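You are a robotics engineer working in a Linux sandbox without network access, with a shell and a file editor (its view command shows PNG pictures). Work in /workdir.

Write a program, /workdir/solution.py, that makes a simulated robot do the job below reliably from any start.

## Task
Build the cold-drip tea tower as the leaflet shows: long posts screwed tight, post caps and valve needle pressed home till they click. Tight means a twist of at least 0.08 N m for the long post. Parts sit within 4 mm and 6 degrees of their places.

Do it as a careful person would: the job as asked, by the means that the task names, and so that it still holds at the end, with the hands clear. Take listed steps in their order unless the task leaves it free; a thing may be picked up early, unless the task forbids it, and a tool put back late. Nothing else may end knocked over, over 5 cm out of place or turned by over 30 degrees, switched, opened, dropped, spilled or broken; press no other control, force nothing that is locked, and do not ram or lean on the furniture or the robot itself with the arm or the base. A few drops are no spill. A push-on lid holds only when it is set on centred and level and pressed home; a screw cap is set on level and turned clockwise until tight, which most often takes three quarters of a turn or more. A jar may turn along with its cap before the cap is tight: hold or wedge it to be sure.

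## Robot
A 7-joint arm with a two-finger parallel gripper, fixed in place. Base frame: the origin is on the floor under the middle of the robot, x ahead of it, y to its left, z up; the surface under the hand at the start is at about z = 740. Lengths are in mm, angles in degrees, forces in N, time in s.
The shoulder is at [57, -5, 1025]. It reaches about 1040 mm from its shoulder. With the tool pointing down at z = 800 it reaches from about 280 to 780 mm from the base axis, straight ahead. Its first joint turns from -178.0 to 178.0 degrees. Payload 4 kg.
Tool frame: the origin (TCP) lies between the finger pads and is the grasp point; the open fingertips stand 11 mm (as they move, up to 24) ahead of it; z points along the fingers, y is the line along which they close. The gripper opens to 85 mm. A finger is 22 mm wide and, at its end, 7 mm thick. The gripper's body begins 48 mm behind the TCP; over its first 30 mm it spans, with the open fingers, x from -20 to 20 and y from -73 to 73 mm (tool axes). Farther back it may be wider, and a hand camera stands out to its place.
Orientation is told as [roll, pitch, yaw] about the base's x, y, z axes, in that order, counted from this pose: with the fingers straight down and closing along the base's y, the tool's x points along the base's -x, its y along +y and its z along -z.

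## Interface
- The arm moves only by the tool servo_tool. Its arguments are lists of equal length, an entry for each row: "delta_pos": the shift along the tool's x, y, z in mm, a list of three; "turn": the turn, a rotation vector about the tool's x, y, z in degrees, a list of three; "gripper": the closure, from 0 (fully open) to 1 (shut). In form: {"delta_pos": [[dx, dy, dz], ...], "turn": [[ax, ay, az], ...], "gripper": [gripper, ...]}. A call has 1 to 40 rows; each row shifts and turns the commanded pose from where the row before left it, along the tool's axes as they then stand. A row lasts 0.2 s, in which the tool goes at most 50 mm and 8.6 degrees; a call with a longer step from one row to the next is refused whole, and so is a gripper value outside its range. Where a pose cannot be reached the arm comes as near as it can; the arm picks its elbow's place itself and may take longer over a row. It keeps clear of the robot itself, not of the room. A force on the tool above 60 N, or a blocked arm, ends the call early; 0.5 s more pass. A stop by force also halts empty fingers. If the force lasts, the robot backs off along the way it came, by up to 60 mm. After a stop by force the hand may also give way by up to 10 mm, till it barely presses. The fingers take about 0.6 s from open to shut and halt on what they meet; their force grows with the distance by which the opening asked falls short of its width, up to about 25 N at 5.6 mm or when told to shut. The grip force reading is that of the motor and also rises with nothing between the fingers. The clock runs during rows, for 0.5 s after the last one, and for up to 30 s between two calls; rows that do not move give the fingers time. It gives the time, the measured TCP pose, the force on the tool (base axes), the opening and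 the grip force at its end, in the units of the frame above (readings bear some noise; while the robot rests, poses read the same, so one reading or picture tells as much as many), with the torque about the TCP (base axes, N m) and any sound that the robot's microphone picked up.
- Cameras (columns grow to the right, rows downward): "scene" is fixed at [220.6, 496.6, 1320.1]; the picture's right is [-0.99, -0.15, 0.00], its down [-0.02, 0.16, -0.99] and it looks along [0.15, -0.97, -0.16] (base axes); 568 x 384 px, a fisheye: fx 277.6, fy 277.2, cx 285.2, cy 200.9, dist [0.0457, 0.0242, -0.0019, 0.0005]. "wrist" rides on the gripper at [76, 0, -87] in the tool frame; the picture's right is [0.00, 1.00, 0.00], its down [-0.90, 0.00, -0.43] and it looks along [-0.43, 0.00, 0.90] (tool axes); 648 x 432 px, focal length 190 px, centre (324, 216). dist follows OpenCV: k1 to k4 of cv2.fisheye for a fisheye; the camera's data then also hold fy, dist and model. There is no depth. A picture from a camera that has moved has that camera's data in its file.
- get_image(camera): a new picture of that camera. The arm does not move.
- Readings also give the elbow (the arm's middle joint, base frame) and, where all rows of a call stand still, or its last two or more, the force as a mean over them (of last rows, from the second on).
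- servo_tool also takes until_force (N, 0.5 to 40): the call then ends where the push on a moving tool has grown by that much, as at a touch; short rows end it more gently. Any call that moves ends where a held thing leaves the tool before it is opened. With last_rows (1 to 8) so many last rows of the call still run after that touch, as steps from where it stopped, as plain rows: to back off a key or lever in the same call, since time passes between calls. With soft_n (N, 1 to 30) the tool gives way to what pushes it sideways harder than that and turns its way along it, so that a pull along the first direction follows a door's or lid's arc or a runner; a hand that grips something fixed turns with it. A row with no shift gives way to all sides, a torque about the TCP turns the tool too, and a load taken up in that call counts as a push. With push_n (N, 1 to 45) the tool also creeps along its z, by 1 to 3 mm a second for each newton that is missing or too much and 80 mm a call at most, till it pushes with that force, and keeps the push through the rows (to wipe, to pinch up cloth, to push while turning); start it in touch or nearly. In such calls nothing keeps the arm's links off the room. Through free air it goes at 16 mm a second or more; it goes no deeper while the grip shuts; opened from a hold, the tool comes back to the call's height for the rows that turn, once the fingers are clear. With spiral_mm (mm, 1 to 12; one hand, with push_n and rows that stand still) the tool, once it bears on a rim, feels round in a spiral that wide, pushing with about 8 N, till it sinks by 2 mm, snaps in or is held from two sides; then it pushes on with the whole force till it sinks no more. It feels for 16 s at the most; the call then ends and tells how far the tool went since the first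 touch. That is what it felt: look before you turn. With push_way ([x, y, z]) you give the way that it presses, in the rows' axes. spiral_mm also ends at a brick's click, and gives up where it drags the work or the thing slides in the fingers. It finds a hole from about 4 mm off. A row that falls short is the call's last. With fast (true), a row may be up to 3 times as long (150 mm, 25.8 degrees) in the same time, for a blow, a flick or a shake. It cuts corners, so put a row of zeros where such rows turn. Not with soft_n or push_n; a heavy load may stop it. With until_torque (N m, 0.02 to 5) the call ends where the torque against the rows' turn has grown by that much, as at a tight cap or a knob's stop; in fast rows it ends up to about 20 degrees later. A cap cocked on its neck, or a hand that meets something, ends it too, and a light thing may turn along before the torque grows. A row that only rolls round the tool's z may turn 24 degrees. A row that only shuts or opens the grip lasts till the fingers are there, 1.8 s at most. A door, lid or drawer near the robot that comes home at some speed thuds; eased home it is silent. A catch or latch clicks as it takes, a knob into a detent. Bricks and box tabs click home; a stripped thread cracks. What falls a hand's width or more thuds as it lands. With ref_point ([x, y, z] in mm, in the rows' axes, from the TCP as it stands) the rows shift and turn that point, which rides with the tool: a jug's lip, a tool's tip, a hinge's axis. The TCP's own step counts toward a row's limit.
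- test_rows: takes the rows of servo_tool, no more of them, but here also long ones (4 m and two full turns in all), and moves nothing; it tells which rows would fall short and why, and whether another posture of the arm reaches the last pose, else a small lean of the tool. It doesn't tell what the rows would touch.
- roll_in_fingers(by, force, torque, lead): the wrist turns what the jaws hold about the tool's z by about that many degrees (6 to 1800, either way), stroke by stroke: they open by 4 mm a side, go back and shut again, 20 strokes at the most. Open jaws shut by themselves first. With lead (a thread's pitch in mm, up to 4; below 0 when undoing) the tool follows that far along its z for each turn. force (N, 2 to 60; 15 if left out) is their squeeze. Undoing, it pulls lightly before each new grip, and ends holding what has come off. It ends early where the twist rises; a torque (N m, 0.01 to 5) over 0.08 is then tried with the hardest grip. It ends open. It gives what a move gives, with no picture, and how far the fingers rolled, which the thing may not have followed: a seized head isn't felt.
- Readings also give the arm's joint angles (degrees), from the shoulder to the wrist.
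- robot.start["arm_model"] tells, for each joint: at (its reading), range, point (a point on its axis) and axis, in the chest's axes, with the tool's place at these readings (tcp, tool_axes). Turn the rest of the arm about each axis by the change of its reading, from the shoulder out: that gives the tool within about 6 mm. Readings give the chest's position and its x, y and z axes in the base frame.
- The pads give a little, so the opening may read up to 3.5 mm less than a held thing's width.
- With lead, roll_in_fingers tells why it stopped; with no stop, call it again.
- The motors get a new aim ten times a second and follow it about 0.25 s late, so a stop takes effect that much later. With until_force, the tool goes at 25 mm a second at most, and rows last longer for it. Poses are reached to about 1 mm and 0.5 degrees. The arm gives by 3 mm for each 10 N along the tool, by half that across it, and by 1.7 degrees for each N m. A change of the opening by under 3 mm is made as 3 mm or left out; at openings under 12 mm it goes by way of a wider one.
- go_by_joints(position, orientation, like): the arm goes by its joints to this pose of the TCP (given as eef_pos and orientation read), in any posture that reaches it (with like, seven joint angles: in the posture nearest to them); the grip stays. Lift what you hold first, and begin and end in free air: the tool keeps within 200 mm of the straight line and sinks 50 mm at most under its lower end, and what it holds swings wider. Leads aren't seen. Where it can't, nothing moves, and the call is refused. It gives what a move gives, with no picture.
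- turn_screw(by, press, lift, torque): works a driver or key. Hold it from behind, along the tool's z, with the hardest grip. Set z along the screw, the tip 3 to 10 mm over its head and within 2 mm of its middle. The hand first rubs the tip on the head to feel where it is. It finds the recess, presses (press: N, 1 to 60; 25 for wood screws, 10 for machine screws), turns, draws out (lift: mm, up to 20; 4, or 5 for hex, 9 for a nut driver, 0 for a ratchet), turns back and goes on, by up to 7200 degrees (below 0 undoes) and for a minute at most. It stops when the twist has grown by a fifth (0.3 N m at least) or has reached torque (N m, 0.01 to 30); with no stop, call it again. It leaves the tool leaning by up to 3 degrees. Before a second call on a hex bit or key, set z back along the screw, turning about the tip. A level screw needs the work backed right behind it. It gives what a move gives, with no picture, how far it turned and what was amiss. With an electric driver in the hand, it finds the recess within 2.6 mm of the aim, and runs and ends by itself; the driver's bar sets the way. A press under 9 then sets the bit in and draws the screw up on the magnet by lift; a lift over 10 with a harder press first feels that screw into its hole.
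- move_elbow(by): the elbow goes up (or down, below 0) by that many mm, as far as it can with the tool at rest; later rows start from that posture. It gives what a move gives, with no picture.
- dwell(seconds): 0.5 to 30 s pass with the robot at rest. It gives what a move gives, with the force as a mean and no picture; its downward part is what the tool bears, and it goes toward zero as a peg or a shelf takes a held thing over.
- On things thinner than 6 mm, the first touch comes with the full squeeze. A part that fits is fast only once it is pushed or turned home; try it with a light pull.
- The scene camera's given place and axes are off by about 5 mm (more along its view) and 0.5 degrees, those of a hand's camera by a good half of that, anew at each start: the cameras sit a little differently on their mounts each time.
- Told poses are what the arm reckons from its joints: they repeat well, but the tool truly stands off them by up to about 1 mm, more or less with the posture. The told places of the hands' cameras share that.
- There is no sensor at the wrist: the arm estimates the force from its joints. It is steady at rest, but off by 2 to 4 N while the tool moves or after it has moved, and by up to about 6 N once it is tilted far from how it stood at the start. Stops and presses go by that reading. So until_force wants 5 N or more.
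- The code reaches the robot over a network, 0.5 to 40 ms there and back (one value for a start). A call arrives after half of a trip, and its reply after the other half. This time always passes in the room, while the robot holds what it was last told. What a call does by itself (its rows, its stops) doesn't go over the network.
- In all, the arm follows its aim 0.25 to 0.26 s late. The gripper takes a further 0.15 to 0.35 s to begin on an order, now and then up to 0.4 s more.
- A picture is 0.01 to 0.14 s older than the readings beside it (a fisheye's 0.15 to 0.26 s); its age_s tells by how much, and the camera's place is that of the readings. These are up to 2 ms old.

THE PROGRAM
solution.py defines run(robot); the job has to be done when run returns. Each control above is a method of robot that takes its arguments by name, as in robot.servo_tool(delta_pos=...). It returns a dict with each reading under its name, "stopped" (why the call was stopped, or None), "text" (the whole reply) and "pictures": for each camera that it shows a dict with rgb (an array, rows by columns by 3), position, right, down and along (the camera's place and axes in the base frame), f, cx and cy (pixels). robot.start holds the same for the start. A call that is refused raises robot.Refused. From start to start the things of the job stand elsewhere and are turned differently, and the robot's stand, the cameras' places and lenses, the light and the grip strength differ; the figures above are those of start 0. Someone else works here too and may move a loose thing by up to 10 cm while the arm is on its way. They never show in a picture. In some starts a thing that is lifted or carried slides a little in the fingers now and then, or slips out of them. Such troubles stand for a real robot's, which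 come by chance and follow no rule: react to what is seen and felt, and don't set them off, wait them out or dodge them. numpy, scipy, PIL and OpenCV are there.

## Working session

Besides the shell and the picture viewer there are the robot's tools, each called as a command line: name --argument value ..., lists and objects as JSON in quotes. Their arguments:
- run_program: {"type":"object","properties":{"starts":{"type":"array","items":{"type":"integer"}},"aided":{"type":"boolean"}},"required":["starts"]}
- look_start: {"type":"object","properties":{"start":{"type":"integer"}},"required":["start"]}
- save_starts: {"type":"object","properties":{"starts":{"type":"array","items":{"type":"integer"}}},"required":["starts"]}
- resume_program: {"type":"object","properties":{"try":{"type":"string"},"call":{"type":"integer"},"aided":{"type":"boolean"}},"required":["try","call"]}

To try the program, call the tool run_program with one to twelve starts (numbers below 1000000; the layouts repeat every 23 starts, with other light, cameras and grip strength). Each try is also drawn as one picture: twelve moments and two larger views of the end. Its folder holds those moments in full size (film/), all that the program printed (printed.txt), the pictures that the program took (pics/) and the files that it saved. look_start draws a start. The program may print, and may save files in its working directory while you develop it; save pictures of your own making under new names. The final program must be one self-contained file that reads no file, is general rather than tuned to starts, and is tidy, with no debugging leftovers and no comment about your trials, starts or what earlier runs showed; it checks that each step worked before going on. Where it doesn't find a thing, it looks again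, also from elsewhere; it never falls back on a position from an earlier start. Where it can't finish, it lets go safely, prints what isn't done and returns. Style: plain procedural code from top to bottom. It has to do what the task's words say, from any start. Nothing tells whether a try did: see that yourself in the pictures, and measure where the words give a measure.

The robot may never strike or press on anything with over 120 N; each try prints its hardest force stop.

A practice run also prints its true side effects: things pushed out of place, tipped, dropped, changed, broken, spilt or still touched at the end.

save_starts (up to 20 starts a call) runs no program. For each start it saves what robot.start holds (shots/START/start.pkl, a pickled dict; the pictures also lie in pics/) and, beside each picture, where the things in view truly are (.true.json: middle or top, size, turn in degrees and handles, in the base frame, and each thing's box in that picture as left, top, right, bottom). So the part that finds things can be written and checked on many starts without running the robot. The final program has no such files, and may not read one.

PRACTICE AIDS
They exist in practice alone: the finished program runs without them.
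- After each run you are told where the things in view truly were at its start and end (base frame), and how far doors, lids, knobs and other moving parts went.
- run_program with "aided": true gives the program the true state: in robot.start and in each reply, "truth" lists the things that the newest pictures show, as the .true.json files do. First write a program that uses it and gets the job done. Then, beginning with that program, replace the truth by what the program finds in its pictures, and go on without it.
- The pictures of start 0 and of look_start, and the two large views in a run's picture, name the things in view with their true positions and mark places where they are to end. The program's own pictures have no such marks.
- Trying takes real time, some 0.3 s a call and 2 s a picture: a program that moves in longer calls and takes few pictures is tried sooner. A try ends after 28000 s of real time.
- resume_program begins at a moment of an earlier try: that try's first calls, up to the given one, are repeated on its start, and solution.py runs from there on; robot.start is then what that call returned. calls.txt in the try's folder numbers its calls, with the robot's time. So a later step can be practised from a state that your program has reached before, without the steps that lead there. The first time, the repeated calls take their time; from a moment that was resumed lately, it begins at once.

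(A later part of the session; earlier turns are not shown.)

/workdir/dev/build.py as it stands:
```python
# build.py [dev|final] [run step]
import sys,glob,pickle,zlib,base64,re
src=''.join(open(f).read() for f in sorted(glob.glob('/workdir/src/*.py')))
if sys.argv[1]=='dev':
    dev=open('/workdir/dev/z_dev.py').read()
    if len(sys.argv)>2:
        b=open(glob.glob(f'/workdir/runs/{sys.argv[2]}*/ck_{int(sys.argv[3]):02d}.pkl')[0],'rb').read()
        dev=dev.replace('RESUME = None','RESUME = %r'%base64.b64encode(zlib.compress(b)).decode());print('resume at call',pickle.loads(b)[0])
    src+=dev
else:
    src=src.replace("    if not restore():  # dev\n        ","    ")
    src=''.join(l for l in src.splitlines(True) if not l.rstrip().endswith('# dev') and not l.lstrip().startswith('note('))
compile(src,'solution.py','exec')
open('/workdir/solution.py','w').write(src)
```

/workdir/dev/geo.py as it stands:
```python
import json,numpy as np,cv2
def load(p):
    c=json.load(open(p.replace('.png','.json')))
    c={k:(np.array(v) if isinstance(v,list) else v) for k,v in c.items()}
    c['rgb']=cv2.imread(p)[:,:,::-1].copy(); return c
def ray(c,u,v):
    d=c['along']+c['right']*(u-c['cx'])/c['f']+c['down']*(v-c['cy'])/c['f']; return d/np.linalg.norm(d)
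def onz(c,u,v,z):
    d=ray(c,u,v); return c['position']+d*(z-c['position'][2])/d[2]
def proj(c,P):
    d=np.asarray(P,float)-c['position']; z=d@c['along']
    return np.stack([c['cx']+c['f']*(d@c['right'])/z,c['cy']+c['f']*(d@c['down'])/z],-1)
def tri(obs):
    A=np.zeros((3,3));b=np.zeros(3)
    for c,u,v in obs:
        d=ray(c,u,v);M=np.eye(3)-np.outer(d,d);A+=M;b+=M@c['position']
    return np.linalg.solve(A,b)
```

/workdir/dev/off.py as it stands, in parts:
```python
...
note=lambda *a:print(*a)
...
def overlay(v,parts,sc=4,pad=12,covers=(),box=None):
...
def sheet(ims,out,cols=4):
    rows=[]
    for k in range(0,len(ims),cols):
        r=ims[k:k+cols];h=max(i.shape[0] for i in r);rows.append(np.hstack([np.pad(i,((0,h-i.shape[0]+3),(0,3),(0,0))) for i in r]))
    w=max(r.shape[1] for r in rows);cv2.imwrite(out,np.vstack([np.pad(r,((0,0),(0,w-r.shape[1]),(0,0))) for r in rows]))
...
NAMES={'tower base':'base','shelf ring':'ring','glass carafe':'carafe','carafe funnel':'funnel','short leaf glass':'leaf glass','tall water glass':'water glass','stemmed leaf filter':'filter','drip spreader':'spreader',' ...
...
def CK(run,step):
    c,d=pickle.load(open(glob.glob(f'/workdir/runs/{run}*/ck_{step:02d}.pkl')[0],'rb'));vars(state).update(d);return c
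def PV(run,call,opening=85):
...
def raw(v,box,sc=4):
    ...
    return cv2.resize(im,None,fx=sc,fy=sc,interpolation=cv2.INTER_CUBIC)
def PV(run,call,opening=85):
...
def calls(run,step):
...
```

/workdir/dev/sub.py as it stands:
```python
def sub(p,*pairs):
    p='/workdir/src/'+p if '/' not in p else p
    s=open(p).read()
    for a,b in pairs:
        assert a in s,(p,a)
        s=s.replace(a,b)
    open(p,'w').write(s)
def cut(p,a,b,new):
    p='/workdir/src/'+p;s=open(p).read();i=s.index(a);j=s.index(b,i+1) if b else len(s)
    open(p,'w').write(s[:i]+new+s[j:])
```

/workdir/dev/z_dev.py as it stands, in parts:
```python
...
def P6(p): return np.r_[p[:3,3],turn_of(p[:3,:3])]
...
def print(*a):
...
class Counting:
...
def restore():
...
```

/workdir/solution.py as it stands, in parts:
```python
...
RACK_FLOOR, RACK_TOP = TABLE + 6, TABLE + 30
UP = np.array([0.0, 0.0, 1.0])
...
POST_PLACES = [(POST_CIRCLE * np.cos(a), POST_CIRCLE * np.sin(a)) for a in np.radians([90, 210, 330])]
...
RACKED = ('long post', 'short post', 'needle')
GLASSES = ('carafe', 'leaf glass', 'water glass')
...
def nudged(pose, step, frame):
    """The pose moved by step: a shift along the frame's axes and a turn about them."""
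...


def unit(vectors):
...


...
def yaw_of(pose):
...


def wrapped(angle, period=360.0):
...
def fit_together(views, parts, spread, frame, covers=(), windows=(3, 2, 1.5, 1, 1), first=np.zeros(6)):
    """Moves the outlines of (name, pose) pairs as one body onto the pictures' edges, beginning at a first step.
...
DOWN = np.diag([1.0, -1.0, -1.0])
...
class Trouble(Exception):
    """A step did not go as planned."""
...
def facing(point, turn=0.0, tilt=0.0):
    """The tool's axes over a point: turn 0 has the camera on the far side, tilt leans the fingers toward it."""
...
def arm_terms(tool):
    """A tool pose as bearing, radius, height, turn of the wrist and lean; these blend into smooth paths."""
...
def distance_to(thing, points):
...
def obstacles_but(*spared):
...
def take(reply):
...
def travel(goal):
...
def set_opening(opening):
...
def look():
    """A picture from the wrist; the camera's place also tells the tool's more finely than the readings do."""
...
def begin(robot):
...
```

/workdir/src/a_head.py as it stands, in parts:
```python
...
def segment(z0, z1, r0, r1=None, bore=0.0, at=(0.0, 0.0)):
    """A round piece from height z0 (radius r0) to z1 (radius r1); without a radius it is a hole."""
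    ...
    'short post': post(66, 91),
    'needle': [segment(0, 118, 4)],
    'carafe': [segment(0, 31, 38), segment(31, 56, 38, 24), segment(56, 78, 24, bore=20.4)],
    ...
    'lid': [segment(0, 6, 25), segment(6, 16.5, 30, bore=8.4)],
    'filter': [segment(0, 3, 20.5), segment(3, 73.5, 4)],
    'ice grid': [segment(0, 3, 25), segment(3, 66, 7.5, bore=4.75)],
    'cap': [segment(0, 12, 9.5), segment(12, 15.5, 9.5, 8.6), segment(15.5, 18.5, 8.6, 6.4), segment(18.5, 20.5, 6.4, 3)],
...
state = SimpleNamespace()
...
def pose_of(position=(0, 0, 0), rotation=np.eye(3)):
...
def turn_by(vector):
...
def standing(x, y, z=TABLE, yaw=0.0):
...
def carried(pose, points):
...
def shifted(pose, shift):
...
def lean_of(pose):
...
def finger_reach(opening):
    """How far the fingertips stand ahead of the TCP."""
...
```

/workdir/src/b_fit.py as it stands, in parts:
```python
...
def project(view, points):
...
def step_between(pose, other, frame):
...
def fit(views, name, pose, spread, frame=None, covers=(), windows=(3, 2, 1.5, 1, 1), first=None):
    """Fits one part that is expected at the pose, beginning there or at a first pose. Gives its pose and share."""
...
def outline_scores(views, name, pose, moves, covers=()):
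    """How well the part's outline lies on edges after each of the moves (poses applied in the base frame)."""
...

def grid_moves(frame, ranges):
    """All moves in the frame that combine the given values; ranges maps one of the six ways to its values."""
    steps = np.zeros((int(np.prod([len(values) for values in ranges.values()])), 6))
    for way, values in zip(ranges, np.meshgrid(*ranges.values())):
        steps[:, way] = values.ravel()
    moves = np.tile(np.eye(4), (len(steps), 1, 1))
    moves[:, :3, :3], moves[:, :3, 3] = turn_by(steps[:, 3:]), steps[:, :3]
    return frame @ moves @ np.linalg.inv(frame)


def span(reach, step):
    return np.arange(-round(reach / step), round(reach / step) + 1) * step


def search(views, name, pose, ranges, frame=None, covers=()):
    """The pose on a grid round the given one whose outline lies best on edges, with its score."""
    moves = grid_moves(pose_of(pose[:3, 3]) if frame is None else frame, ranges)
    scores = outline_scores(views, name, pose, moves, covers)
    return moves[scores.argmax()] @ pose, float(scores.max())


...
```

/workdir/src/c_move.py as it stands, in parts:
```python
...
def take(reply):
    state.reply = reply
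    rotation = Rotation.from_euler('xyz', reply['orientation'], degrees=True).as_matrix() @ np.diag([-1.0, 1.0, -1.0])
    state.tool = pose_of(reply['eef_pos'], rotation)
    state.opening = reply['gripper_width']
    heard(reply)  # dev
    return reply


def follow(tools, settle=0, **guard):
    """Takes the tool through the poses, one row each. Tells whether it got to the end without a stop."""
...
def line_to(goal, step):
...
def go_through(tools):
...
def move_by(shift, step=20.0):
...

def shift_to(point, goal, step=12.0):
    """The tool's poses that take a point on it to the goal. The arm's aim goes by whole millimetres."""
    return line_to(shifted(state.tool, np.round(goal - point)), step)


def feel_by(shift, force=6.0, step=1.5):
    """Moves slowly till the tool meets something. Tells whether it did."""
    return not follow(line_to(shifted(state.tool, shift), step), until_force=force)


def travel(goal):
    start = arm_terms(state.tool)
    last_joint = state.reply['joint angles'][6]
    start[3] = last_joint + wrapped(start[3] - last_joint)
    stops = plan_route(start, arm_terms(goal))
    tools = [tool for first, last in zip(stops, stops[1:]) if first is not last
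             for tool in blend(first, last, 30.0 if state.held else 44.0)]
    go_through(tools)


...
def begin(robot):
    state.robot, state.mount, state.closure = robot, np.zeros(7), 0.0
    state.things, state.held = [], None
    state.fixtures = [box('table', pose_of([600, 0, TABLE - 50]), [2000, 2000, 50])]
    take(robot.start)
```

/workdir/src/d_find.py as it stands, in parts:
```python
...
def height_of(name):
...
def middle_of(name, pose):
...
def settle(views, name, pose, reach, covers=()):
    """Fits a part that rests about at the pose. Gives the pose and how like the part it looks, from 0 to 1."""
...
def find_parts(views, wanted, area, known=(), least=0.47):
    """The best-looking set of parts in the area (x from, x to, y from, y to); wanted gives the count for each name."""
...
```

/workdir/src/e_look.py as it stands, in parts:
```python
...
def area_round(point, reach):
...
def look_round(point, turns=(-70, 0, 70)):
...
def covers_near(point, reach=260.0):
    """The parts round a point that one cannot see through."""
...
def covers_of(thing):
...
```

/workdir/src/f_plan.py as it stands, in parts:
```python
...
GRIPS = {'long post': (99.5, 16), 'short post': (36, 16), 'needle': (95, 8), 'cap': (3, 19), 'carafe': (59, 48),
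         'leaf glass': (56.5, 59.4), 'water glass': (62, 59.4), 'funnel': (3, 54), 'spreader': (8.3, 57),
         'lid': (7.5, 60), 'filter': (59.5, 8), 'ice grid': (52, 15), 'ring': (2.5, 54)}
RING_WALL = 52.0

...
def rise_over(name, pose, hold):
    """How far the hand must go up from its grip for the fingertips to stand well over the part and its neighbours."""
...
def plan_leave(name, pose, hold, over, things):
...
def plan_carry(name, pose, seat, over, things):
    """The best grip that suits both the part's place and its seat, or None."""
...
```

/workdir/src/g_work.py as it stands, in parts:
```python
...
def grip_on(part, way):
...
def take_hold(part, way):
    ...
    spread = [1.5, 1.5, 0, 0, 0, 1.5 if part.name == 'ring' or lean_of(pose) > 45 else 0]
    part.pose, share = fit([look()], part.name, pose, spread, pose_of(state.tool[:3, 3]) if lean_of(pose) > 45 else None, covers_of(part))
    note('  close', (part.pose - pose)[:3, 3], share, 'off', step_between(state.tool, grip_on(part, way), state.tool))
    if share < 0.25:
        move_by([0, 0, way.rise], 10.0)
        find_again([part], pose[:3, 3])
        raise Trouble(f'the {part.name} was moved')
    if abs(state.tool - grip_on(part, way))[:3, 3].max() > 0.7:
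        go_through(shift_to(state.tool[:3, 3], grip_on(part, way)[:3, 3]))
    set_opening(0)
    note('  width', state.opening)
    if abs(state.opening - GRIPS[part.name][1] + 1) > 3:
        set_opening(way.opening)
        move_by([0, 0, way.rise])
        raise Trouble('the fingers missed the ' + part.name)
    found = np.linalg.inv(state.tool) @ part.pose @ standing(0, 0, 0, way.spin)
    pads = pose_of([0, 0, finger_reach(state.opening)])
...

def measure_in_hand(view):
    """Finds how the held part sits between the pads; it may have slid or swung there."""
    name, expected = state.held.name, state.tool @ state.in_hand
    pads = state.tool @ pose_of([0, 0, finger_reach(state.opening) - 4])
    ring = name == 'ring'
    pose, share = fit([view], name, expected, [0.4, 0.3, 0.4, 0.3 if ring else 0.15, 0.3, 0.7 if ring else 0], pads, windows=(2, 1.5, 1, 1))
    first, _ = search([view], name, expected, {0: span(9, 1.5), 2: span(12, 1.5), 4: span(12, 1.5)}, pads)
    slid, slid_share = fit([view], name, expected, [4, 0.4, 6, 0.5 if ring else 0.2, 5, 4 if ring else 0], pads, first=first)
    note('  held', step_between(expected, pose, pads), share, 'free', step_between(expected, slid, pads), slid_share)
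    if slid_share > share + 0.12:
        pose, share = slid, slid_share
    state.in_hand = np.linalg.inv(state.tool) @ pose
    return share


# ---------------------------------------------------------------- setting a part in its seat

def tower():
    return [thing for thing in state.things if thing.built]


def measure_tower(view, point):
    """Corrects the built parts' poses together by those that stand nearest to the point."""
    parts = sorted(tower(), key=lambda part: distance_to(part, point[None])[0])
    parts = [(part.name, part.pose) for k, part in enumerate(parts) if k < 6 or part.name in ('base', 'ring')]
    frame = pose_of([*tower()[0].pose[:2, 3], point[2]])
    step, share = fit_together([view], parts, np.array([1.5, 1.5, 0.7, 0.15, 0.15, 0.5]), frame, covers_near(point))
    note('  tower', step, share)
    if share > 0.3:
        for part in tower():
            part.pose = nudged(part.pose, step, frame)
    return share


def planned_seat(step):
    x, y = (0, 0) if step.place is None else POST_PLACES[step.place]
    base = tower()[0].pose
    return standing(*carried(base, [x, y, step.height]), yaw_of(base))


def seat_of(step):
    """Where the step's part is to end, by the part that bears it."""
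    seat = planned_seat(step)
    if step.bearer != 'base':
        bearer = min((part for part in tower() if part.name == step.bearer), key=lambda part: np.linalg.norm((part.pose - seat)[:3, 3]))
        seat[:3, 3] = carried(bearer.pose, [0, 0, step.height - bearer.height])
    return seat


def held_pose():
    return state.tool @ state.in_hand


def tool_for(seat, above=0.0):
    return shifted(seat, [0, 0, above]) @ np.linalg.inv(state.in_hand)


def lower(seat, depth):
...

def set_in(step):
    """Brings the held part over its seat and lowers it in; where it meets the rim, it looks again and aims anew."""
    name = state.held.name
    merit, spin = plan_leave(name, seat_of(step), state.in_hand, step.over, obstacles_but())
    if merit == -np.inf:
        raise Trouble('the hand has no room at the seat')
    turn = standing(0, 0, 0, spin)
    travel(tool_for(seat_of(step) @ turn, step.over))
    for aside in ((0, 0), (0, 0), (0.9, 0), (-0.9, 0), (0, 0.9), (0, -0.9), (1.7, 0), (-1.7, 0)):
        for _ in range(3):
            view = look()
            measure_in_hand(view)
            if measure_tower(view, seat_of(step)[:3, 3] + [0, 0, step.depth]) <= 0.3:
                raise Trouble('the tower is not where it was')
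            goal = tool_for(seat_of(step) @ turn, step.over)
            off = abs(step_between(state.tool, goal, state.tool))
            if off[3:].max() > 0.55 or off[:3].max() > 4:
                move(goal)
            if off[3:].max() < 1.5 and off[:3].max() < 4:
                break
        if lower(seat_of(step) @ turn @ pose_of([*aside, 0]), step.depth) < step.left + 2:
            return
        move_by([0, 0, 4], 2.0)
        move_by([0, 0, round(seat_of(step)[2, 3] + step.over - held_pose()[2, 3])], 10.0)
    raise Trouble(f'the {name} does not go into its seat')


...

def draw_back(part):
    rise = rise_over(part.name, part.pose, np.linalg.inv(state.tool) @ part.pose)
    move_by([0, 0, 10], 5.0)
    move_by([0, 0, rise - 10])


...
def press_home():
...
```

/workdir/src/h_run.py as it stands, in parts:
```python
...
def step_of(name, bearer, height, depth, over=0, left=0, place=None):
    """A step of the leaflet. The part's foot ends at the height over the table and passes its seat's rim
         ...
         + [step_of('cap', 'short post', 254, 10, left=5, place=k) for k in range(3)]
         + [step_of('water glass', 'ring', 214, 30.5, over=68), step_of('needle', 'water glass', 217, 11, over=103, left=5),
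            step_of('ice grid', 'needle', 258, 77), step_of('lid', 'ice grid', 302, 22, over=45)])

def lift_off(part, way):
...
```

View /workdir/v/a.png

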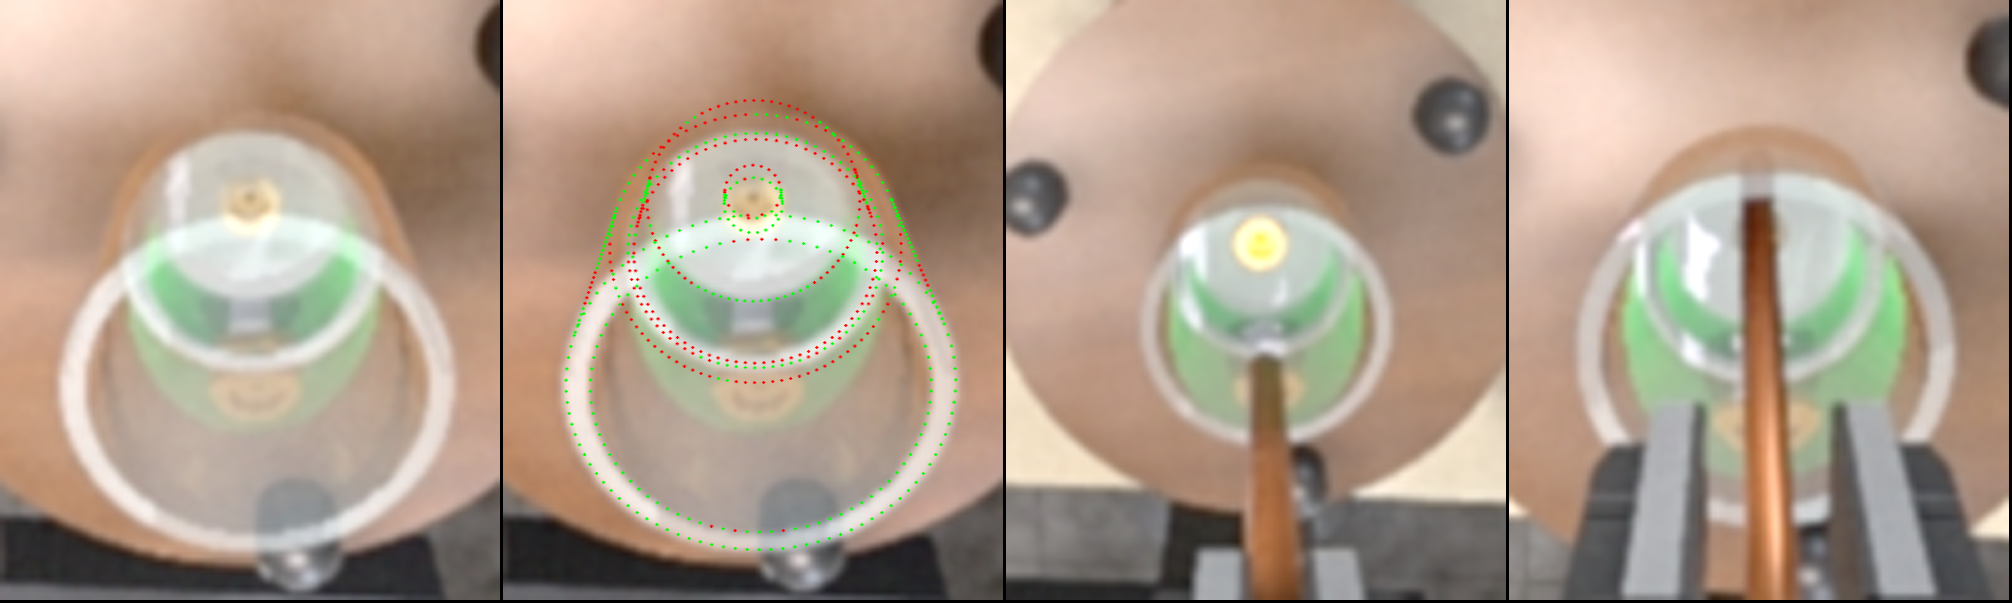

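```bash
cd /workdir && python - <<'E'
exec(open('dev/sub.py').read())
sub('a_head.py',
("'needle': [segment(0, 118, 4)]","'needle': [segment(0, 118, 3.95)]"),
("'filter': [segment(0, 3, 20.5), segment(3, 73.5, 4)]","'filter': [segment(0, 3, 20.6), segment(3, 72.5, 3.9), segment(72.5, 73.5, 3.9, 3)]"),
("'ice grid': [segment(0, 3, 25), segment(3, 66, 7.5, bore=4.75)]","'ice grid': [segment(0, 3, 25.1), segment(3, 64.5, 7.4), segment(64.5, 66, 7.4, 6.5, bore=4.5)]"))
sub('f_plan.py',("RING_WALL = 52.0","RING_WALL = 53.2"))
cut('c_move.py','def shift_to','def travel','''def feel_by(shift, force=6.0, step=1.5):
    """Moves slowly till the tool meets something. Tells whether it did."""
    return not follow(line_to(shifted(state.tool, shift), step), until_force=force)


''')
sub('c_move.py',("""    state.opening = reply['gripper_width']
""","""    state.opening = reply['gripper_width']
    state.clicks += 'heard' in reply and 'snap' in str(reply['heard'])
"""),("state.things, state.held = [], None","state.things, state.held, state.clicks = [], None, 0"))
sub('c_move.py',("state.clicks += 'heard' in reply and 'snap' in str(reply['heard'])","state.clicks += any('heard' in line and 'snap' in line for line in reply['text'].splitlines())"))
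sub('g_work.py',("go_through(shift_to(state.tool[:3, 3], grip_on(part, way)[:3, 3]))","move_by((grip_on(part, way) - state.tool)[:3, 3])"))
cut('g_work.py','def measure_in_hand','def tower','''def measure_in_hand(view):
    """Finds how the held part sits between the pads; it may have slid down or swung there."""
    name, expected = state.held.name, held_pose()
    pads = state.tool @ pose_of([0, 0, finger_reach(state.opening) - 4])
    ring = name == 'ring'
    pose, share = fit([view], name, expected, [0.4, 0.3, 0.4, 0.3 if ring else 0.15, 0.3, 0.7 if ring else 0], pads, windows=(2, 1.5, 1, 1))
    steps = grid_steps({0: span(3, 1.5), 2: np.arange(-6, 21, 1.5), 4: span(18, 1.5)})
    steps[:, :3] = steps[:, :1] * [1, 0, 0] - steps[:, 2:3] * state.tool[2, :3] * [1, 0, 1]
    moves = moves_in(pads, steps)
    scores = outline_scores([view], name, expected, moves) - 0.006 * np.linalg.norm(steps * [3, 0, 0.5, 0, 1, 0], axis=1)
    slid, slid_share = fit([view], name, expected, [2, 0.4, 8, 0.7 if ring else 0.2, 5, 4 if ring else 0], pads,
                           windows=(2, 1.5, 1.5, 1, 1), first=moves[scores.argmax()] @ expected)
    note('  held', step_between(expected, pose, pads), share, 'free', step_between(expected, slid, pads), slid_share)
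    if slid_share > share + 0.08:
        pose, share = slid, slid_share
    state.in_hand = np.linalg.inv(state.tool) @ pose
    return share


# ---------------------------------------------------------------- setting a part in its seat

''')
cut('b_fit.py','def grid_moves','def span','''def grid_steps(ranges):
    """All steps that combine the given values; ranges maps one of the six ways to its values."""
    steps = np.zeros((int(np.prod([len(values) for values in ranges.values()])), 6))
    for way, values in zip(ranges, np.meshgrid(*ranges.values())):
        steps[:, way] = values.ravel()
    return steps


def moves_in(frame, steps):
    moves = np.tile(np.eye(4), (len(steps), 1, 1))
    moves[:, :3, :3], moves[:, :3, 3] = turn_by(steps[:, 3:]), steps[:, :3]
    return frame @ moves @ np.linalg.inv(frame)


''')
sub('b_fit.py',("moves = grid_moves(pose_of(pose[:3, 3]) if frame is None else frame, ranges)","moves = moves_in(pose_of(pose[:3, 3]) if frame is None else frame, grid_steps(ranges))"))
E
cat > dev/q.py <<'E'
exec(open('/workdir/dev/off.py').read())
INV={v:k for k,v in NAMES.items()};INV['needle']='valve needle'
for run,steps in (('017_start27',range(19)),('015',range(13))):
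  for st in steps:
    CK(run,st);name=STEPS[st].name;c,p,op,tilt=calls(run,st)
    part=min((t for t in state.things if t.name==name and not t.built),key=lambda t:np.linalg.norm(t.pose[:3,3]-p[:3]))
    if name=='spreader' and run=='015': part.pose=standing(*p[:2])
    vh=PV(run,c['hover'][0],op);vc=PV(run,c['close'][0],op);vd=PV(run,c['held'][0],GRIPS[name][1])
    if name=='spreader' and run=='015': vh=PV(run,c['hover'][-1],op);vc=PV(run,c['close'][-1],op)
    pose,al=settle([vh],name,part.pose,6,covers_of(part))
    spread=[1.5, 1.5, 0, 0, 0, 1.5 if name == 'ring' or lean_of(pose) > 45 else 0]
    pc,sh=fit([vc],name,pose,spread,pose_of(vc.tool[:3, 3]) if lean_of(pose) > 45 else None,covers_of(part))
    T=pickle.load(open(glob.glob(f'/workdir/runs/{run}*/truth.pkl')[0],'rb'))
    t=[x['centre'] for a in T if a[0]<=c['close'][-1] for x in a[1] if x['name']==INV[name]][::-1]
    tr=min(t,key=lambda x:np.linalg.norm(x-middle_of(name,pc))) if t else middle_of(name,pc)
    E=lambda q:(vc.tool[:3,:3].T@(middle_of(name,q)-tr))[:2]
    print(run,st,name,tilt,'survey',E(part.pose),'hover',E(pose),'%.2f'%al,'close',E(pc),'%.2f'%sh)
    e=np.linalg.inv(vc.tool)@pc
    if name!='ring': e[1,3]-=carried(e,[0,0,GRIPS[name][0]])[1]
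    state.held=part;state.tool=vd.tool;state.opening=GRIPS[name][1];state.in_hand=e
    measure_in_hand(vd)
E
python dev/q.py
```

```text
017_start27 0 long post 0.0 survey [-0.97  2.91] hover [-0.04  1.21] 0.83 close [-0.31  1.08] 0.89
  held [ 0.58 -0.08  0.45 -0.16  0.1   0.  ] 0.6635740307456337 free [-1.58  0.13  3.56 -0.23  1.07  0.  ] 0.6102355099528184
017_start27 1 long post 10.0 survey [48.49  2.07] hover [48.92  0.01] 0.70 close [48.71  0.11] 0.72
  held [ 0.07  0.02 -0.01 -0.06  0.1  -0.  ] 0.6367377043548084 free [ 0.23  0.02 -0.16 -0.07  0.09 -0.  ] 0.6439211935251444
017_start27 2 long post 0.0 survey [-2.56  2.25] hover [-0.69  1.13] 0.75 close [-1.16  1.5 ] 0.76
  held [ 0.39 -0.05  0.33 -0.03  0.02  0.  ] 0.7003525983593268 free [-1.42 -0.03  2.82 -0.01  0.64  0.  ] 0.7236749352876173
017_start27 3 carafe 0.0 survey [-0.29  1.05] hover [-0.24  0.85] 0.68 close [-0.59  0.92] 0.53
  held [ 0.39 -0.03 -0.51  0.02 -0.08  0.  ] 0.5017626957823409 free [ 0.51 -0.04 -0.65  0.03 -0.07  0.  ] 0.4982838972520542
017_start27 4 funnel 20.0 survey [-0.43  3.17] hover [-1.39  0.91] 0.98 close [-0.54  0.95] 0.67
  held [-1.38  0.08  0.36 -0.01  0.27 -0.  ] 0.33641414025656635 free [-3.92 -0.07  4.16 -0.02 -1.77 -0.  ] 0.7176470588235294
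017_start27 5 ring 0.0 survey [-0.09  2.64] hover [0.31 0.3 ] 0.91 close [0.79 0.19] 0.60
  held [-0.61  0.05  0.99  0.09  0.34  0.85] 0.3851824179575096 free [-0.91  0.82  3.06 -0.16  0.01 -0.07] 0.9413037323640778
017_start27 6 leaf glass 20.0 survey [0.59 3.33] hover [0.21 1.39] 0.61 close [0.13 1.19] 0.46
  held [-1.66  0.06  1.01 -0.07  0.32  0.  ] 0.4250088350162346 free [-3.14 -0.06  2.61 -0.21 -0.41  0.  ] 0.5725121290924966
017_start27 7 filter 0.0 survey [2.11 3.1 ] hover [0.49 0.54] 0.77 close [0.29 0.56] 0.85
  held [ 0.73  0.12  0.07 -0.03  0.3  -0.  ] 0.73522544175686 free [ 3.24 -0.03 -2.74 -0.01 -0.29 -0.  ] 0.7234608992804195
017_start27 8 spreader 0.0 survey [1.43 2.54] hover [0.05 0.74] 0.70 close [1.07 0.76] 0.72
  held [-0.54 -0.   -0.75  0.   -0.37  0.  ] 0.7135120174885736 free [-0.62  0.   -0.64  0.01 -0.7   0.  ] 0.7203226359863139
017_start27 9 short post 0.0 survey [-0.49  2.58] hover [0.96 0.93] 0.82 close [0.35 0.93] 0.87
  held [ 0.17  0.07 -0.11  0.12  0.17 -0.  ] 0.7597293295714923 free [ 0.61  0.01 -0.57  0.17  0.02 -0.  ] 0.7686350893883542
017_start27 10 short post 0.0 survey [-1.51  2.52] hover [0.06 1.3 ] 0.81 close [-0.41  1.44] 0.84
  held [ 0.29 -0.03 -0.12 -0.06  0.3   0.  ] 0.779396741131319 free [ 0.93 -0.07 -0.7  -0.09  0.27  0.  ] 0.7887083574044154
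017_start27 11 short post 0.0 survey [-1.71  1.71] hover [-0.28  0.61] 0.86 close [-0.32  0.85] 0.91
  held [ 0.13 -0.05 -0.05 -0.01  0.17  0.  ] 0.7589285714285714 free [ 0.12 -0.05  0.04 -0.01  0.37  0.  ] 0.7678571428571429
017_start27 12 ring 0.0 survey [-2.49  1.85] hover [-0.76  0.9 ] 0.92 close [-0.19  0.88] 0.65
  held [-0.83  0.89  1.04 -0.24 -0.04 -0.03] 0.8156590386822294 free [-0.94  0.9   1.06 -0.3   0.    0.09] 0.9356166621541387
017_start27 13 cap 0.0 survey [-0.74  0.68] hover [-0.8   0.86] 1.00 close [-0.44  0.96] 0.84
  held [-0.06  0.07 -0.02  0.   -0.04  0.  ] 0.6986301369863014 free [ 0.02  0.1  -0.19  0.01 -1.32  0.  ] 0.7162162162162162
017_start27 14 cap 0.0 survey [468.39 228.59] hover [466.6  226.65] 0.97 close [466.75 226.86] 0.78
  held [-0.39  0.19 -0.29  0.   -0.01  0.  ] 0.5205479452054794 free [-0.01  0.24 -0.94  0.01 -2.55  0.  ] 0.6031746031746031
017_start27 15 cap 0.0 survey [-40.54  34.37] hover [-40.18  34.92] 0.99 close [-40.19  34.79] 0.86
  held [-0.08  0.14 -0.04  0.01 -0.04 -0.  ] 0.6911764705882353 free [ 0.08  0.16 -0.34  0.02 -1.44  0.  ] 0.6956521739130435
017_start27 16 water glass 0.0 survey [1.25 2.79] hover [-0.41  0.63] 0.84 close [-0.14  0.71] 0.56
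  held [ 0.28 -0.08 -0.15 -0.05 -0.12 -0.  ] 0.4726032686118899 free [ 0.34 -0.08 -0.21 -0.06 -0.12 -0.  ] 0.471815988096625
017_start27 17 needle 0.0 survey [-2.98  2.08] hover [-0.03 -0.02] 0.89 close [0. 0.] 0.87
  held [-0.07  0.1  -0.08 -0.02  0.06 -0.  ] 0.6197183098591549 free [-0.15  0.15 -0.5  -0.06 -1.61 -0.  ] 0.676056338028169
017_start27 18 ice grid 0.0 survey [0.47 1.77] hover [-0.04  0.67] 0.85 close [0.31 0.86] 0.81
  held [ 0.6   0.02 -0.17 -0.02  0.03 -0.  ] 0.7769124444672677 free [ 2.28 -0.07 -2.18  0.01 -0.86 -0.  ] 0.7720656939041726
015 0 long post 0.0 survey [-1.5   3.26] hover [-0.03 -0.26] 0.79 close [ 0.18 -0.27] 0.84
  held [ 0.48  0.1   0.44 -0.14 -0.02 -0.  ] 0.6377588718325725 free [ 0.83  0.17 17.   -0.13 -2.68 -0.  ] 0.6070451706641387
015 1 long post 0.0 survey [45.22 21.15] hover [46.46 17.58] 0.79 close [46.46 17.76] 0.85
  held [ 0.1  -0.    0.01  0.06  0.09 -0.  ] 0.5939291797459164 free [ 1.15 -0.04 14.37  0.11 -2.7   0.  ] 0.45146176276015243
015 2 long post 0.0 survey [60.13 79.73] hover [63.31 77.93] 0.79 close [63.47 77.91] 0.89
  held [ 0.15  0.06  0.21  0.11 -0.22  0.  ] 0.785308973680387 free [ 0.18  0.04  8.4   0.13 -1.81  0.  ] 0.6091281938897892
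015 3 carafe 10.0 survey [ 2.01 -3.  ] hover [-1.11  0.34] 0.75 close [-1.08  0.27] 0.45
  held [ 0.15  0.27  0.02  0.03 -0.43 -0.  ] 0.38877680208023235 free [ 0.09  0.29  0.07  0.03 -0.55 -0.  ] 0.38651579748215337
015 4 funnel 0.0 survey [-0.76  3.21] hover [ 0.23 -0.75] 0.61 close [ 0.87 -0.4 ] 0.91
  held [-1.36  0.09 -0.71 -0.06 -0.24 -0.  ] 0.8171329092156703 free [-1.74  0.12 -0.34 -0.1  -0.84 -0.  ] 0.8317137195368093
015 5 ring 0.0 survey [-0.05  4.1 ] hover [ 0.86 -0.29] 0.92 close [0.35 0.12] 0.82
  held [ 0.68  0.43 -0.77  0.16 -0.16 -0.33] 0.9191136960091592 free [ 1.03  0.42 -0.88  0.1  -0.21 -0.68] 0.9213699472249318
015 6 leaf glass 10.0 survey [3.6  3.55] hover [ 0.79 -0.32] 0.73 close [ 0.93 -0.15] 0.62
  held [-1.46  0.15  0.84  0.12  0.5   0.  ] 0.5905875996068434 free [-1.67  0.15  1.1   0.22  0.62  0.  ] 0.5896608910582923
015 7 filter 0.0 survey [3.42 4.1 ] hover [1.34 0.01] 0.83 close [ 1.23 -0.06] 0.83
  held [ 0.28  0.07 -0.22  0.05  0.26 -0.  ] 0.7732003735894715 free [ 2.    0.06 -2.35  0.05 -0.04  0.  ] 0.8097116340486796
015 8 spreader 0.0 survey [ 1.14 -0.54] hover [ 1.16 -0.61] 0.64 close [ 1.69 -0.26] 0.67
  held [-1.46 -0.02  0.65 -0.    0.52  0.  ] 0.6618142159839804 free [-2.21  0.13  1.68 -0.06  0.18 -0.  ] 0.7042129236944976
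015 9 short post 0.0 survey [-1.13  2.79] hover [ 0.26 -0.66] 0.80 close [ 0.5  -0.59] 0.76
  held [-0.34 -0.06 -0.25  0.04  0.02 -0.  ] 0.2513824267883119 free [-3.28  0.09  0.98 -0.05  0.17  0.  ] 0.6815764463463703
015 10 short post 0.0 survey [-0.44  3.52] hover [ 0.06 -0.07] 0.74 close [-0.42 -0.04] 0.67
  held [-0.34  0.18 -0.25  0.   -0.04  0.  ] 0.3438926574302606 free [-2.25  0.21  0.11  0.04  0.37  0.  ] 0.6338980213732502
015 11 short post 0.0 survey [-2.65  2.1 ] hover [0.13 0.05] 0.84 close [ 0.08 -0.05] 0.90
  held [ 0.17  0.25 -0.24  0.03  0.33 -0.  ] 0.5434372094713674 free [-0.07  0.2   7.69  0.07 -4.04  0.  ] 0.46761559072970277
015 12 ring 0.0 survey [-0.91  3.25] hover [ 0.74 -0.52] 0.92 close [ 0.46 -0.1 ] 0.88
  held [ 0.24  0.52 -0.26  0.04  0.23  0.07] 0.8811996143867219 free [ 0.3   0.54 -0.29  0.03  0.26  0.01] 0.8941636705362138
```

```bash
cd /workdir && cat > dev/q.py <<'E'
exec(open('/workdir/dev/off.py').read())
run='017_start27';st=17;CK(run,st);name='needle';c,p,op,tilt=calls(run,st)
part=[t for t in state.things if t.name==name][0]
vh=PV(run,c['hover'][0],op);vc=PV(run,c['close'][0],op);vd=PV(run,c['held'][0],8)
pose,al=settle([vh],name,part.pose,6,covers_of(part));pc,sh=fit([vc,vh],name,pose,[1.5,1.5,0,0,0,0])
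e=np.linalg.inv(vc.tool)@pc;e[1,3]-=carried(e,[0,0,95])[1];pd=vd.tool@e
ims=[]
def both(v,n,p,z,h=14,sc=10):
    c=project(v,carried(p,[0,0,z])).astype(int);b=(c[0]-h,c[1]-h,c[0]+h,c[1]+h)
    ims.append(raw(v,b,sc));ims.append(overlay(v,[(n,p)],sc,box=b))
both(vc,name,pc,117);both(vc,name,pc,24);both(vd,name,pd,117);both(vd,name,pd,1)
for st in (13,14):
    CK(run,st);name='cap';c,p,op,tilt=calls(run,st)
    part=min((t for t in state.things if t.name==name and not t.built),key=lambda t:np.linalg.norm(t.pose[:3,3]-p[:3]))
    vh=PV(run,c['hover'][0],op);vc=PV(run,c['close'][0],op);vd=PV(run,c['held'][0],19)
    pose,al=settle([vh],name,part.pose,6,covers_of(part));pc,sh=fit([vc,vh],name,pose,[1.5,1.5,0,0,0,0])
    e=np.linalg.inv(vc.tool)@pc;e[1,3]-=carried(e,[0,0,5])[1];pd=vd.tool@e
    both(vc,name,pc,10,24,280/48);both(vd,name,pd,10,24,280/48)
sheet(ims,'v/a.png',4+4*0)
E
python dev/q.py
```

```text
(no output)
```

View /workdir/v/a.png

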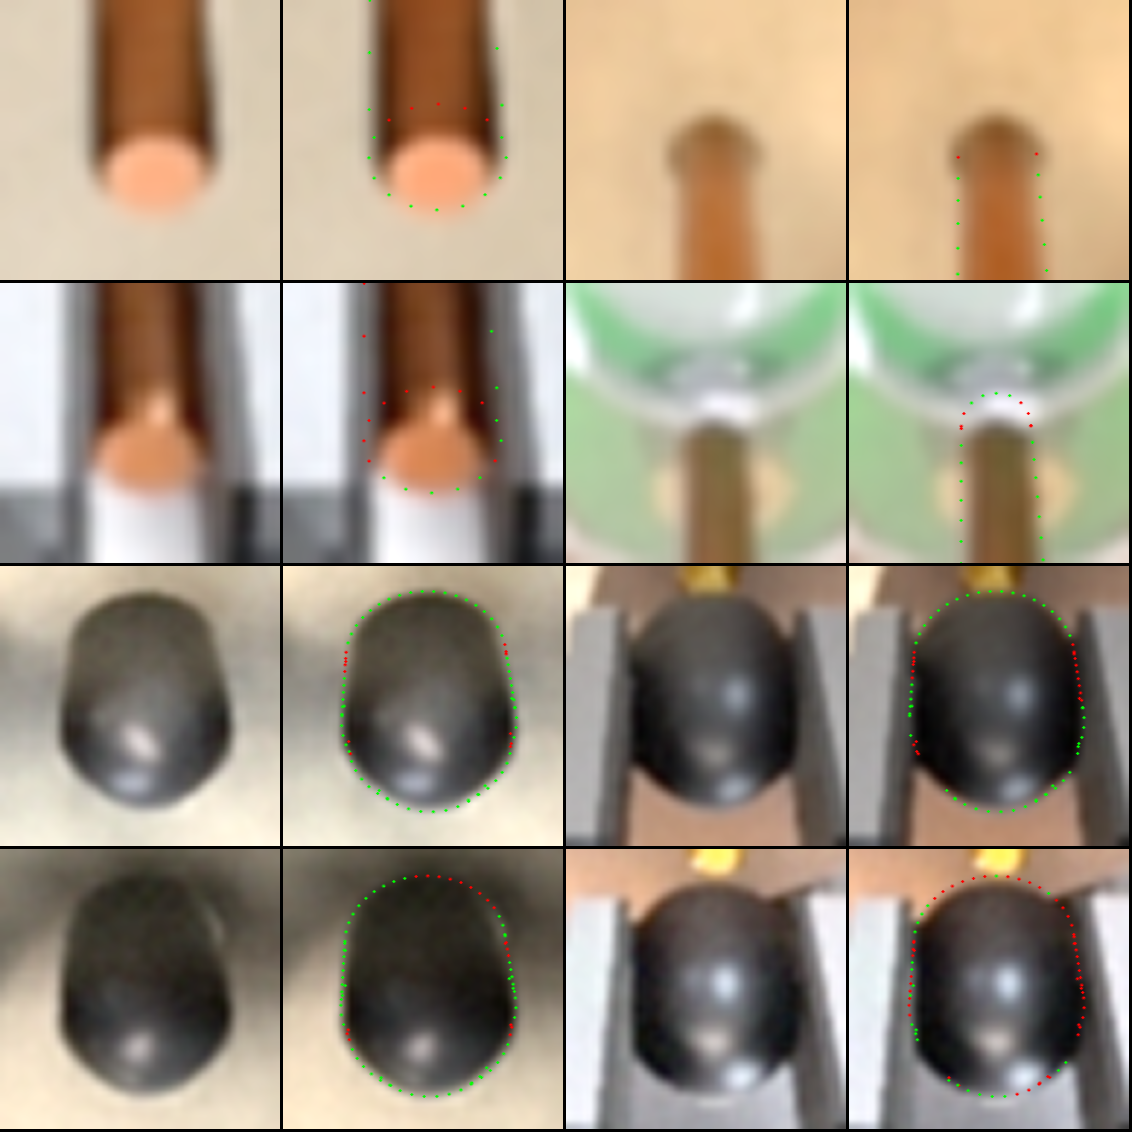

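```bash
cd /workdir && python - <<'E'
exec(open('dev/sub.py').read())
sub('g_work.py',("slid_share > share + 0.08","slid_share > share + 0.12"))
cut('g_work.py','def tower():',None,'''def tower():
    return [thing for thing in state.things if thing.built]


def measure_tower(view, point):
    """Corrects the built parts' poses together by those that stand nearest to the point. Tells whether they showed."""
    parts = sorted(tower(), key=lambda part: distance_to(part, point[None])[0])
    parts = [(part.name, part.pose) for k, part in enumerate(parts) if k < 6 or part.name in ('base', 'ring')]
    frame = pose_of([*tower()[0].pose[:2, 3], point[2]])
    step, share = fit_together([view], parts, np.array([1.5, 1.5, 0.7, 0.15, 0.15, 0.5]), frame, covers_near(point))
    note('  tower', step, share)
    if share > 0.4:
        for part in tower():
            part.pose = nudged(part.pose, step, frame)
    return share > 0.4


def find_tower():
    """Looks for the base anew; what is built on it has gone along with it."""
    base = tower()[0]
    for views in (lambda: look_round(base.pose[:3, 3]), sweep):
        found = find_parts(views(), {'base': 1}, area_round(base.pose[:3, 3], 260), least=0.3)
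        if found:
            turn = wrapped(yaw_of(found[0].pose) - yaw_of(base.pose), 120)
            move = standing(*found[0].pose[:3, 3], yaw_of(base.pose) + turn) @ np.linalg.inv(base.pose)
            note('tower found', P6(found[0].pose), P6(base.pose))
            for part in tower():
                part.pose = move @ part.pose
            return
    raise Trouble('the base is not in sight')


def planned_seat(step):
    x, y = (0, 0) if step.place is None else POST_PLACES[step.place]
    base = tower()[0].pose
    return standing(*carried(base, [x, y, step.height]), yaw_of(base))


def bearer_of(step):
    return min((part for part in tower() if part.name == step.bearer), key=lambda part: np.linalg.norm((part.pose - planned_seat(step))[:3, 3]))


def seat_of(step):
    """Where the step's part is to end, by the part that bears it."""
    seat, bearer = planned_seat(step), bearer_of(step)
    if bearer.name != 'base':
        seat[:3, 3] = carried(bearer.pose, [0, 0, step.height - bearer.height])
    return seat


def measure_seat(view, step):
    """Measures the tower, and a bearing glass on its own, as it has play. Tells whether the tower showed."""
    if not measure_tower(view, seat_of(step)[:3, 3] + step.depth * UP):
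        return False
    bearer = bearer_of(step)
    if bearer.name in GLASSES:
        pose, share = fit([view], bearer.name, bearer.pose, [0.4, 0.4, 0, 0, 0, 0], covers=covers_of(bearer), windows=(1.5, 1, 1))
        note('  bearer', (pose - bearer.pose)[:2, 3], share)
        if share > 0.35:
            bearer.pose = pose
    return True


def held_pose():
    return state.tool @ state.in_hand


def tool_for(seat, above=0.0):
    return shifted(seat, [0, 0, above]) @ np.linalg.inv(state.in_hand)


def turn_at(seat, over):
    """The held part's turn about its axis that leaves the hand most room at the seat."""
    merit, spin = plan_leave(state.held.name, seat, state.in_hand, over, obstacles_but())
    if merit == -np.inf:
        raise Trouble(f'the hand has no room to set the {state.held.name} down')
    return standing(0, 0, 0, spin)


def lower(seat, depth):
    """Lowers the held part under a force guard, slowly where it passes the rim at the depth over its seat.

    The aim is corrected on the way, by ever less, since each reading has its scatter. Tells how far short it stopped.
    """
    for above, step, gain in ((depth + 11, 4, 1), (depth + 7, 4, 0.5), (depth + 3, 4, 0.33), (depth - 4, 1, 0), (5, 2.5, 0), (-5, 1, 0)):
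        shift = (seat[:3, 3] + above * UP - held_pose()[:3, 3]) * [gain, gain, 1]
        if shift[2] < -1 and feel_by(shift, 6, step):
            break
        if gain == 0.33: note('    at', above, step_between(tool_for(seat, above), state.tool, pose_of(held_pose()[:3, 3])))  # dev
    short = held_pose()[2, 3] - seat[2, 3]
    note('    short', short, (held_pose() - seat)[:2, 3], state.reply['wrist_force'], state.reply['torque'])
    return short


def line_up(step, turn):
    """Looks and moves till the held part hangs upright over its seat. Gives its turn about its axis."""
    for _ in range(5):
        view, before = look(), state.in_hand
        if measure_in_hand(view) < 0.2:
            raise Trouble(f'the {step.name} does not sit well in the fingers')
        found = measure_seat(view, step)
        if not found:
            find_tower()
        if not found or abs(step_between(before, state.in_hand, before)).max() > 2:
            turn = turn_at(seat_of(step), step.over)
        goal = tool_for(seat_of(step) @ turn, step.over)
        off = abs(step_between(state.tool, goal, state.tool))
        if off[3:].max() > 20 or off[:3].max() > 25:
            travel(goal)
        elif off[3:].max() > 0.55 or off[:3].max() > 4:
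            move(goal)
        if found and off[3:].max() < 1.5 and off[:3].max() < 4:
            return turn
    raise Trouble(f'the {step.name} cannot be lined up')


def set_in(step):
    """Brings the held part over its seat and lowers it in; where it meets the rim, it looks again and aims anew."""
    turn = turn_at(seat_of(step), step.over)
    travel(tool_for(seat_of(step) @ turn, step.over))
    for aside in ((0, 0), (0, 0), (1.2, 0), (-1.2, 0), (0, 1), (0, -1), (2.4, 0), (-2.4, 0)):
        turn = line_up(step, turn)
        aim = shifted(seat_of(step) @ turn, turn_by([0, 0, yaw_of(state.tool)]) @ [*aside, 0])
        if lower(aim, step.depth) < step.left + 2:
            return
        move_by([0, 0, 4], 2.0)
        move_by([0, 0, seat_of(step)[2, 3] + step.over - held_pose()[2, 3]], 10.0)
    raise Trouble(f'the {step.name} does not go into its seat')


def release():
    part, pose = state.held, held_pose()
    state.held, part.pose = None, pose
    set_opening(GRIPS[part.name][1] + 8)
    return part


def draw_back(part):
    rise = rise_over(part.name, part.pose, np.linalg.inv(state.tool) @ part.pose)
    move_by([0, 0, 10], 5.0)
    move_by([0, 0, rise - 10])


def set_down(spot):
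    """Puts the held part on the table or into the hole that it came from."""
    depth = RACK_TOP - spot[2, 3] if state.held.name in RACKED + GLASSES else 2
    turn = turn_at(spot, depth + 16)
    travel(tool_for(spot @ turn, depth + 16))
    measure_in_hand(look())
    move(tool_for(spot @ turn, depth + 16))
    lower(spot @ turn, depth)
    part = release()
    draw_back(part)
    part.pose = shifted(spot @ turn, (part.pose - spot)[:3, 3] * [1, 1, 0])


def screw_tight():
    for _ in range(4):
        reply = take(state.robot.roll_in_fingers(by=1500, force=30, torque=0.15, lead=1.0))
        note('  roll', reply['eef_pos'], reply['stopped'], reply['text'].split('\\n')[-4:])
        state.closure = 1 - state.opening / 85
        if reply['stopped'] and 'torque asked' in reply['stopped']:
            return
    raise Trouble('the post does not get tight')


def press(way, force):
    """Pushes down by the way or up to the force, then takes the load off again."""
    feel_by([0, 0, -way], force, 0.7)
    note('  pressed', state.reply['eef_pos'], state.reply['wrist_force'], state.clicks)
    for _ in range(3):
        if state.reply['wrist_force'][2] > 7:
            move_by([0, 0, 0.2 * state.reply['wrist_force'][2]], 3.0)
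    note('  eased', state.reply['eef_pos'], state.reply['wrist_force'], state.clicks)


def press_with_fingertips(part):
    top = carried(part.pose, [0, 0, height_of(part.name)])
    set_opening(0)
    goal = pose_of(top + (finger_reach(0) + 12) * UP, facing(top, arm_terms(state.tool)[3]))
    travel(goal)
    if feel_by([0, 0, -22]):
        press(20, 42)
    move_by([0, 0, 25], 8.0)


def check_seated(part, step):
    """Looks whether the part sits in its seat; if so, it counts as built."""
    view = look()
    measure_seat(view, step)
    seat, covers = seat_of(step), covers_of(part)
    left = standing(*part.pose[:2, 3], seat[2, 3], yaw_of(part.pose))
    frame = pose_of(middle_of(part.name, left))
    spin = float(part.name == 'ring')
    found, share = fit([view], part.name, left, [2, 2, 2, 2, 2, spin], frame, covers)
    part.pose, tight = fit([view], part.name, left, [0.4, 0.4, 0, 0, 0, spin], frame, covers, (1.5, 1, 1))
    note('  seated', step_between(left, found, frame), share, 'tight', (part.pose - left)[:2, 3], tight, 'off seat', (part.pose - seat)[:2, 3])
    part.built, part.height = True, step.height
    state.things = [thing for thing in state.things if thing is not part] + [part]
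''')
sub('h_run.py',("""step_of('water glass', 'ring', 214, 30.5, over=68), step_of('needle', 'water glass', 217, 11, over=103, left=5),
            step_of('ice grid', 'needle', 258, 77), step_of('lid', 'ice grid', 302, 22, over=45)])""",
"""step_of('water glass', 'ring', 215.6, 29, over=66), step_of('needle', 'water glass', 218.6, 11, over=103, left=5),
            step_of('ice grid', 'water glass', 259.6, 77), step_of('lid', 'water glass', 303.6, 22, over=45)])"""),
("""    set_in(step)
    if step.name in ('cap', 'needle'):
        press_home()
""","""    clicks = state.clicks
    set_in(step)
    if step.name in ('cap', 'needle'):
        press(16, 32)
"""),
("""    draw_back(part)
    check_seated(part, step)""","""    draw_back(part)
    if step.name in ('cap', 'needle') and state.clicks == clicks:
        press_with_fingertips(part)
    check_seated(part, step)"""))
E
grep -n "seated" runs/017_start27/printed.txt | cut -c1-160
cat > dev/exp.py <<'E'

def run(robot):
    begin(Counting(robot)); restore(); state.done=0
    c=robot.get_image(camera='scene')['pictures']['scene'];cam=np.array(c['position']);al=np.array(c['along']);al[2]=0;al=unit(al)
    yaw=np.degrees(np.arctan2(al[1],al[0]));out=[]
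    for name in ('needle','cap','filter','ice grid','lid','spreader','funnel','short post','long post','water glass','carafe'):
      try:
        part=min((t for t in state.things if t.name==name),key=lambda t:np.linalg.norm(t.pose[:2,3]))
        way=plan_carry(name,part.pose,part.pose,30,obstacles_but(part))
        note('STEP',name)
        lift_off(part,way)
        for z in (0,height_of(name)) if height_of(name)>30 else (6,):
            p=cam+170*al-[0,0,z]
            R=turn_by([0,0,yaw+180])@DOWN
            T=pose_of([0,0,0],R);T[:3,:3]=turn_by(np.degrees(np.cross((T@state.in_hand)[:3,2],UP)))@R;T[:3,3]=p-(T@state.in_hand)[:3,3]
            travel(T) if z<7 else move(T)
            if z<7: measure_in_hand(look())
            r=robot.get_image(camera='scene');out.append((name,z,r['pictures']['scene'],held_pose()))
        pickle.dump(out,open('log.pkl','wb'))
        set_down(part.pose)
      except Trouble as t:
        print(name,t)
        if state.held: return
E
python dev/build.py dev 017_start27 0 && cat dev/exp.py >> solution.py
```

```text
18:[60]   seated [ 0.48  1.29 -0.72  0.67 -0.14  0.  ] 0.9 tight [0.12 0.09] 0.9 off seat [0.61 0.01]
38:[92]   seated [ 0.07  1.9  -0.03  0.65 -0.21 -0.  ] 0.86 tight [-0.35  1.08] 0.84 off seat [0.14 0.25]
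54:[114]   seated [-0.62 -0.63  0.53  0.    0.01 -0.  ] 0.89 tight [-0.39 -0.32] 0.91 off seat [-0.3  -0.28]
67:[133]   seated [ 0.56  0.01  0.63  0.11 -0.23 -0.  ] 0.57 tight [ 0.1  -0.15] 0.56 off seat [ 0.82 -0.83]
82:[155]   seated [-0.52 -0.35 -0.97 -1.13  0.32  0.  ] 0.97 tight [-0.34 -0.19] 0.92 off seat [ 0.02 -0.24]
95:[176]   seated [ 0.12 -0.44  0.26 -0.04  0.12  0.14] 0.87 tight [ 0.09 -0.35] 0.87 off seat [ 0.71 -0.38]
108:[197]   seated [ 0.4  -0.17 -0.65  0.13  0.17 -0.  ] 0.64 tight [ 1.07 -0.17] 0.63 off seat [ 0.36 -0.75]
121:[218]   seated [ 0.26 -0.31  0.38 -0.13 -0.73  0.  ] 0.89 tight [ 0.28 -0.28] 0.86 off seat [ 0.12 -0.4 ]
134:[238]   seated [-0.44 -0.55 -1.42 -0.21  0.55  0.  ] 0.88 tight [ 0.23 -0.44] 0.87 off seat [-0.32 -0.31]
147:[258]   seated [ 0.27 -0.26  0.34  0.09  0.37 -0.  ] 0.88 tight [ 0.24 -0.28] 0.86 off seat [0.07 0.02]
160:[278]   seated [-0.19 -0.16 -0.35 -0.06  0.09  0.  ] 0.8 tight [ 0.02 -0.14] 0.8 off seat [ 0.31 -0.24]
173:[299]   seated [-0.97  0.22 -0.95  0.36  0.87 -0.  ] 0.83 tight [0.06 0.02] 0.78 off seat [0.55 0.25]
186:[320]   seated [ 0.4   0.06  1.03 -0.04  0.03  0.53] 0.96 tight [0.42 0.26] 0.73 off seat [0.45 0.05]
201:[340]   seated [-0.94 -0.26  0.35  0.53 -0.2   0.  ] 0.92 tight [-0.85 -0.11] 0.8 off seat [0.67 0.15]
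216:[361]   seated [-0.9  -0.1   0.33 -0.26  0.17 -0.  ] 0.86 tight [-0.12 -0.05] 0.76 off seat [ 1.85 -0.54]
231:[383]   seated [-0.59 -0.03 -1.41 -0.46 -0.05 -0.  ] 0.88 tight [ 0.32 -0.02] 0.81 off seat [1.01 0.39]
244:[403]   seated [ 0.18 -0.57  1.19 -0.06  0.19  0.  ] 0.64 tight [-0.18 -0.66] 0.65 off seat [ 0.01 -0.77]
260:[427]   seated [ 1.36  0.1  -0.22 -0.46 -1.72 -0.  ] 0.76 tight [0.06 0.05] 0.67 off seat [1.67 0.76]
resume at call 38
```

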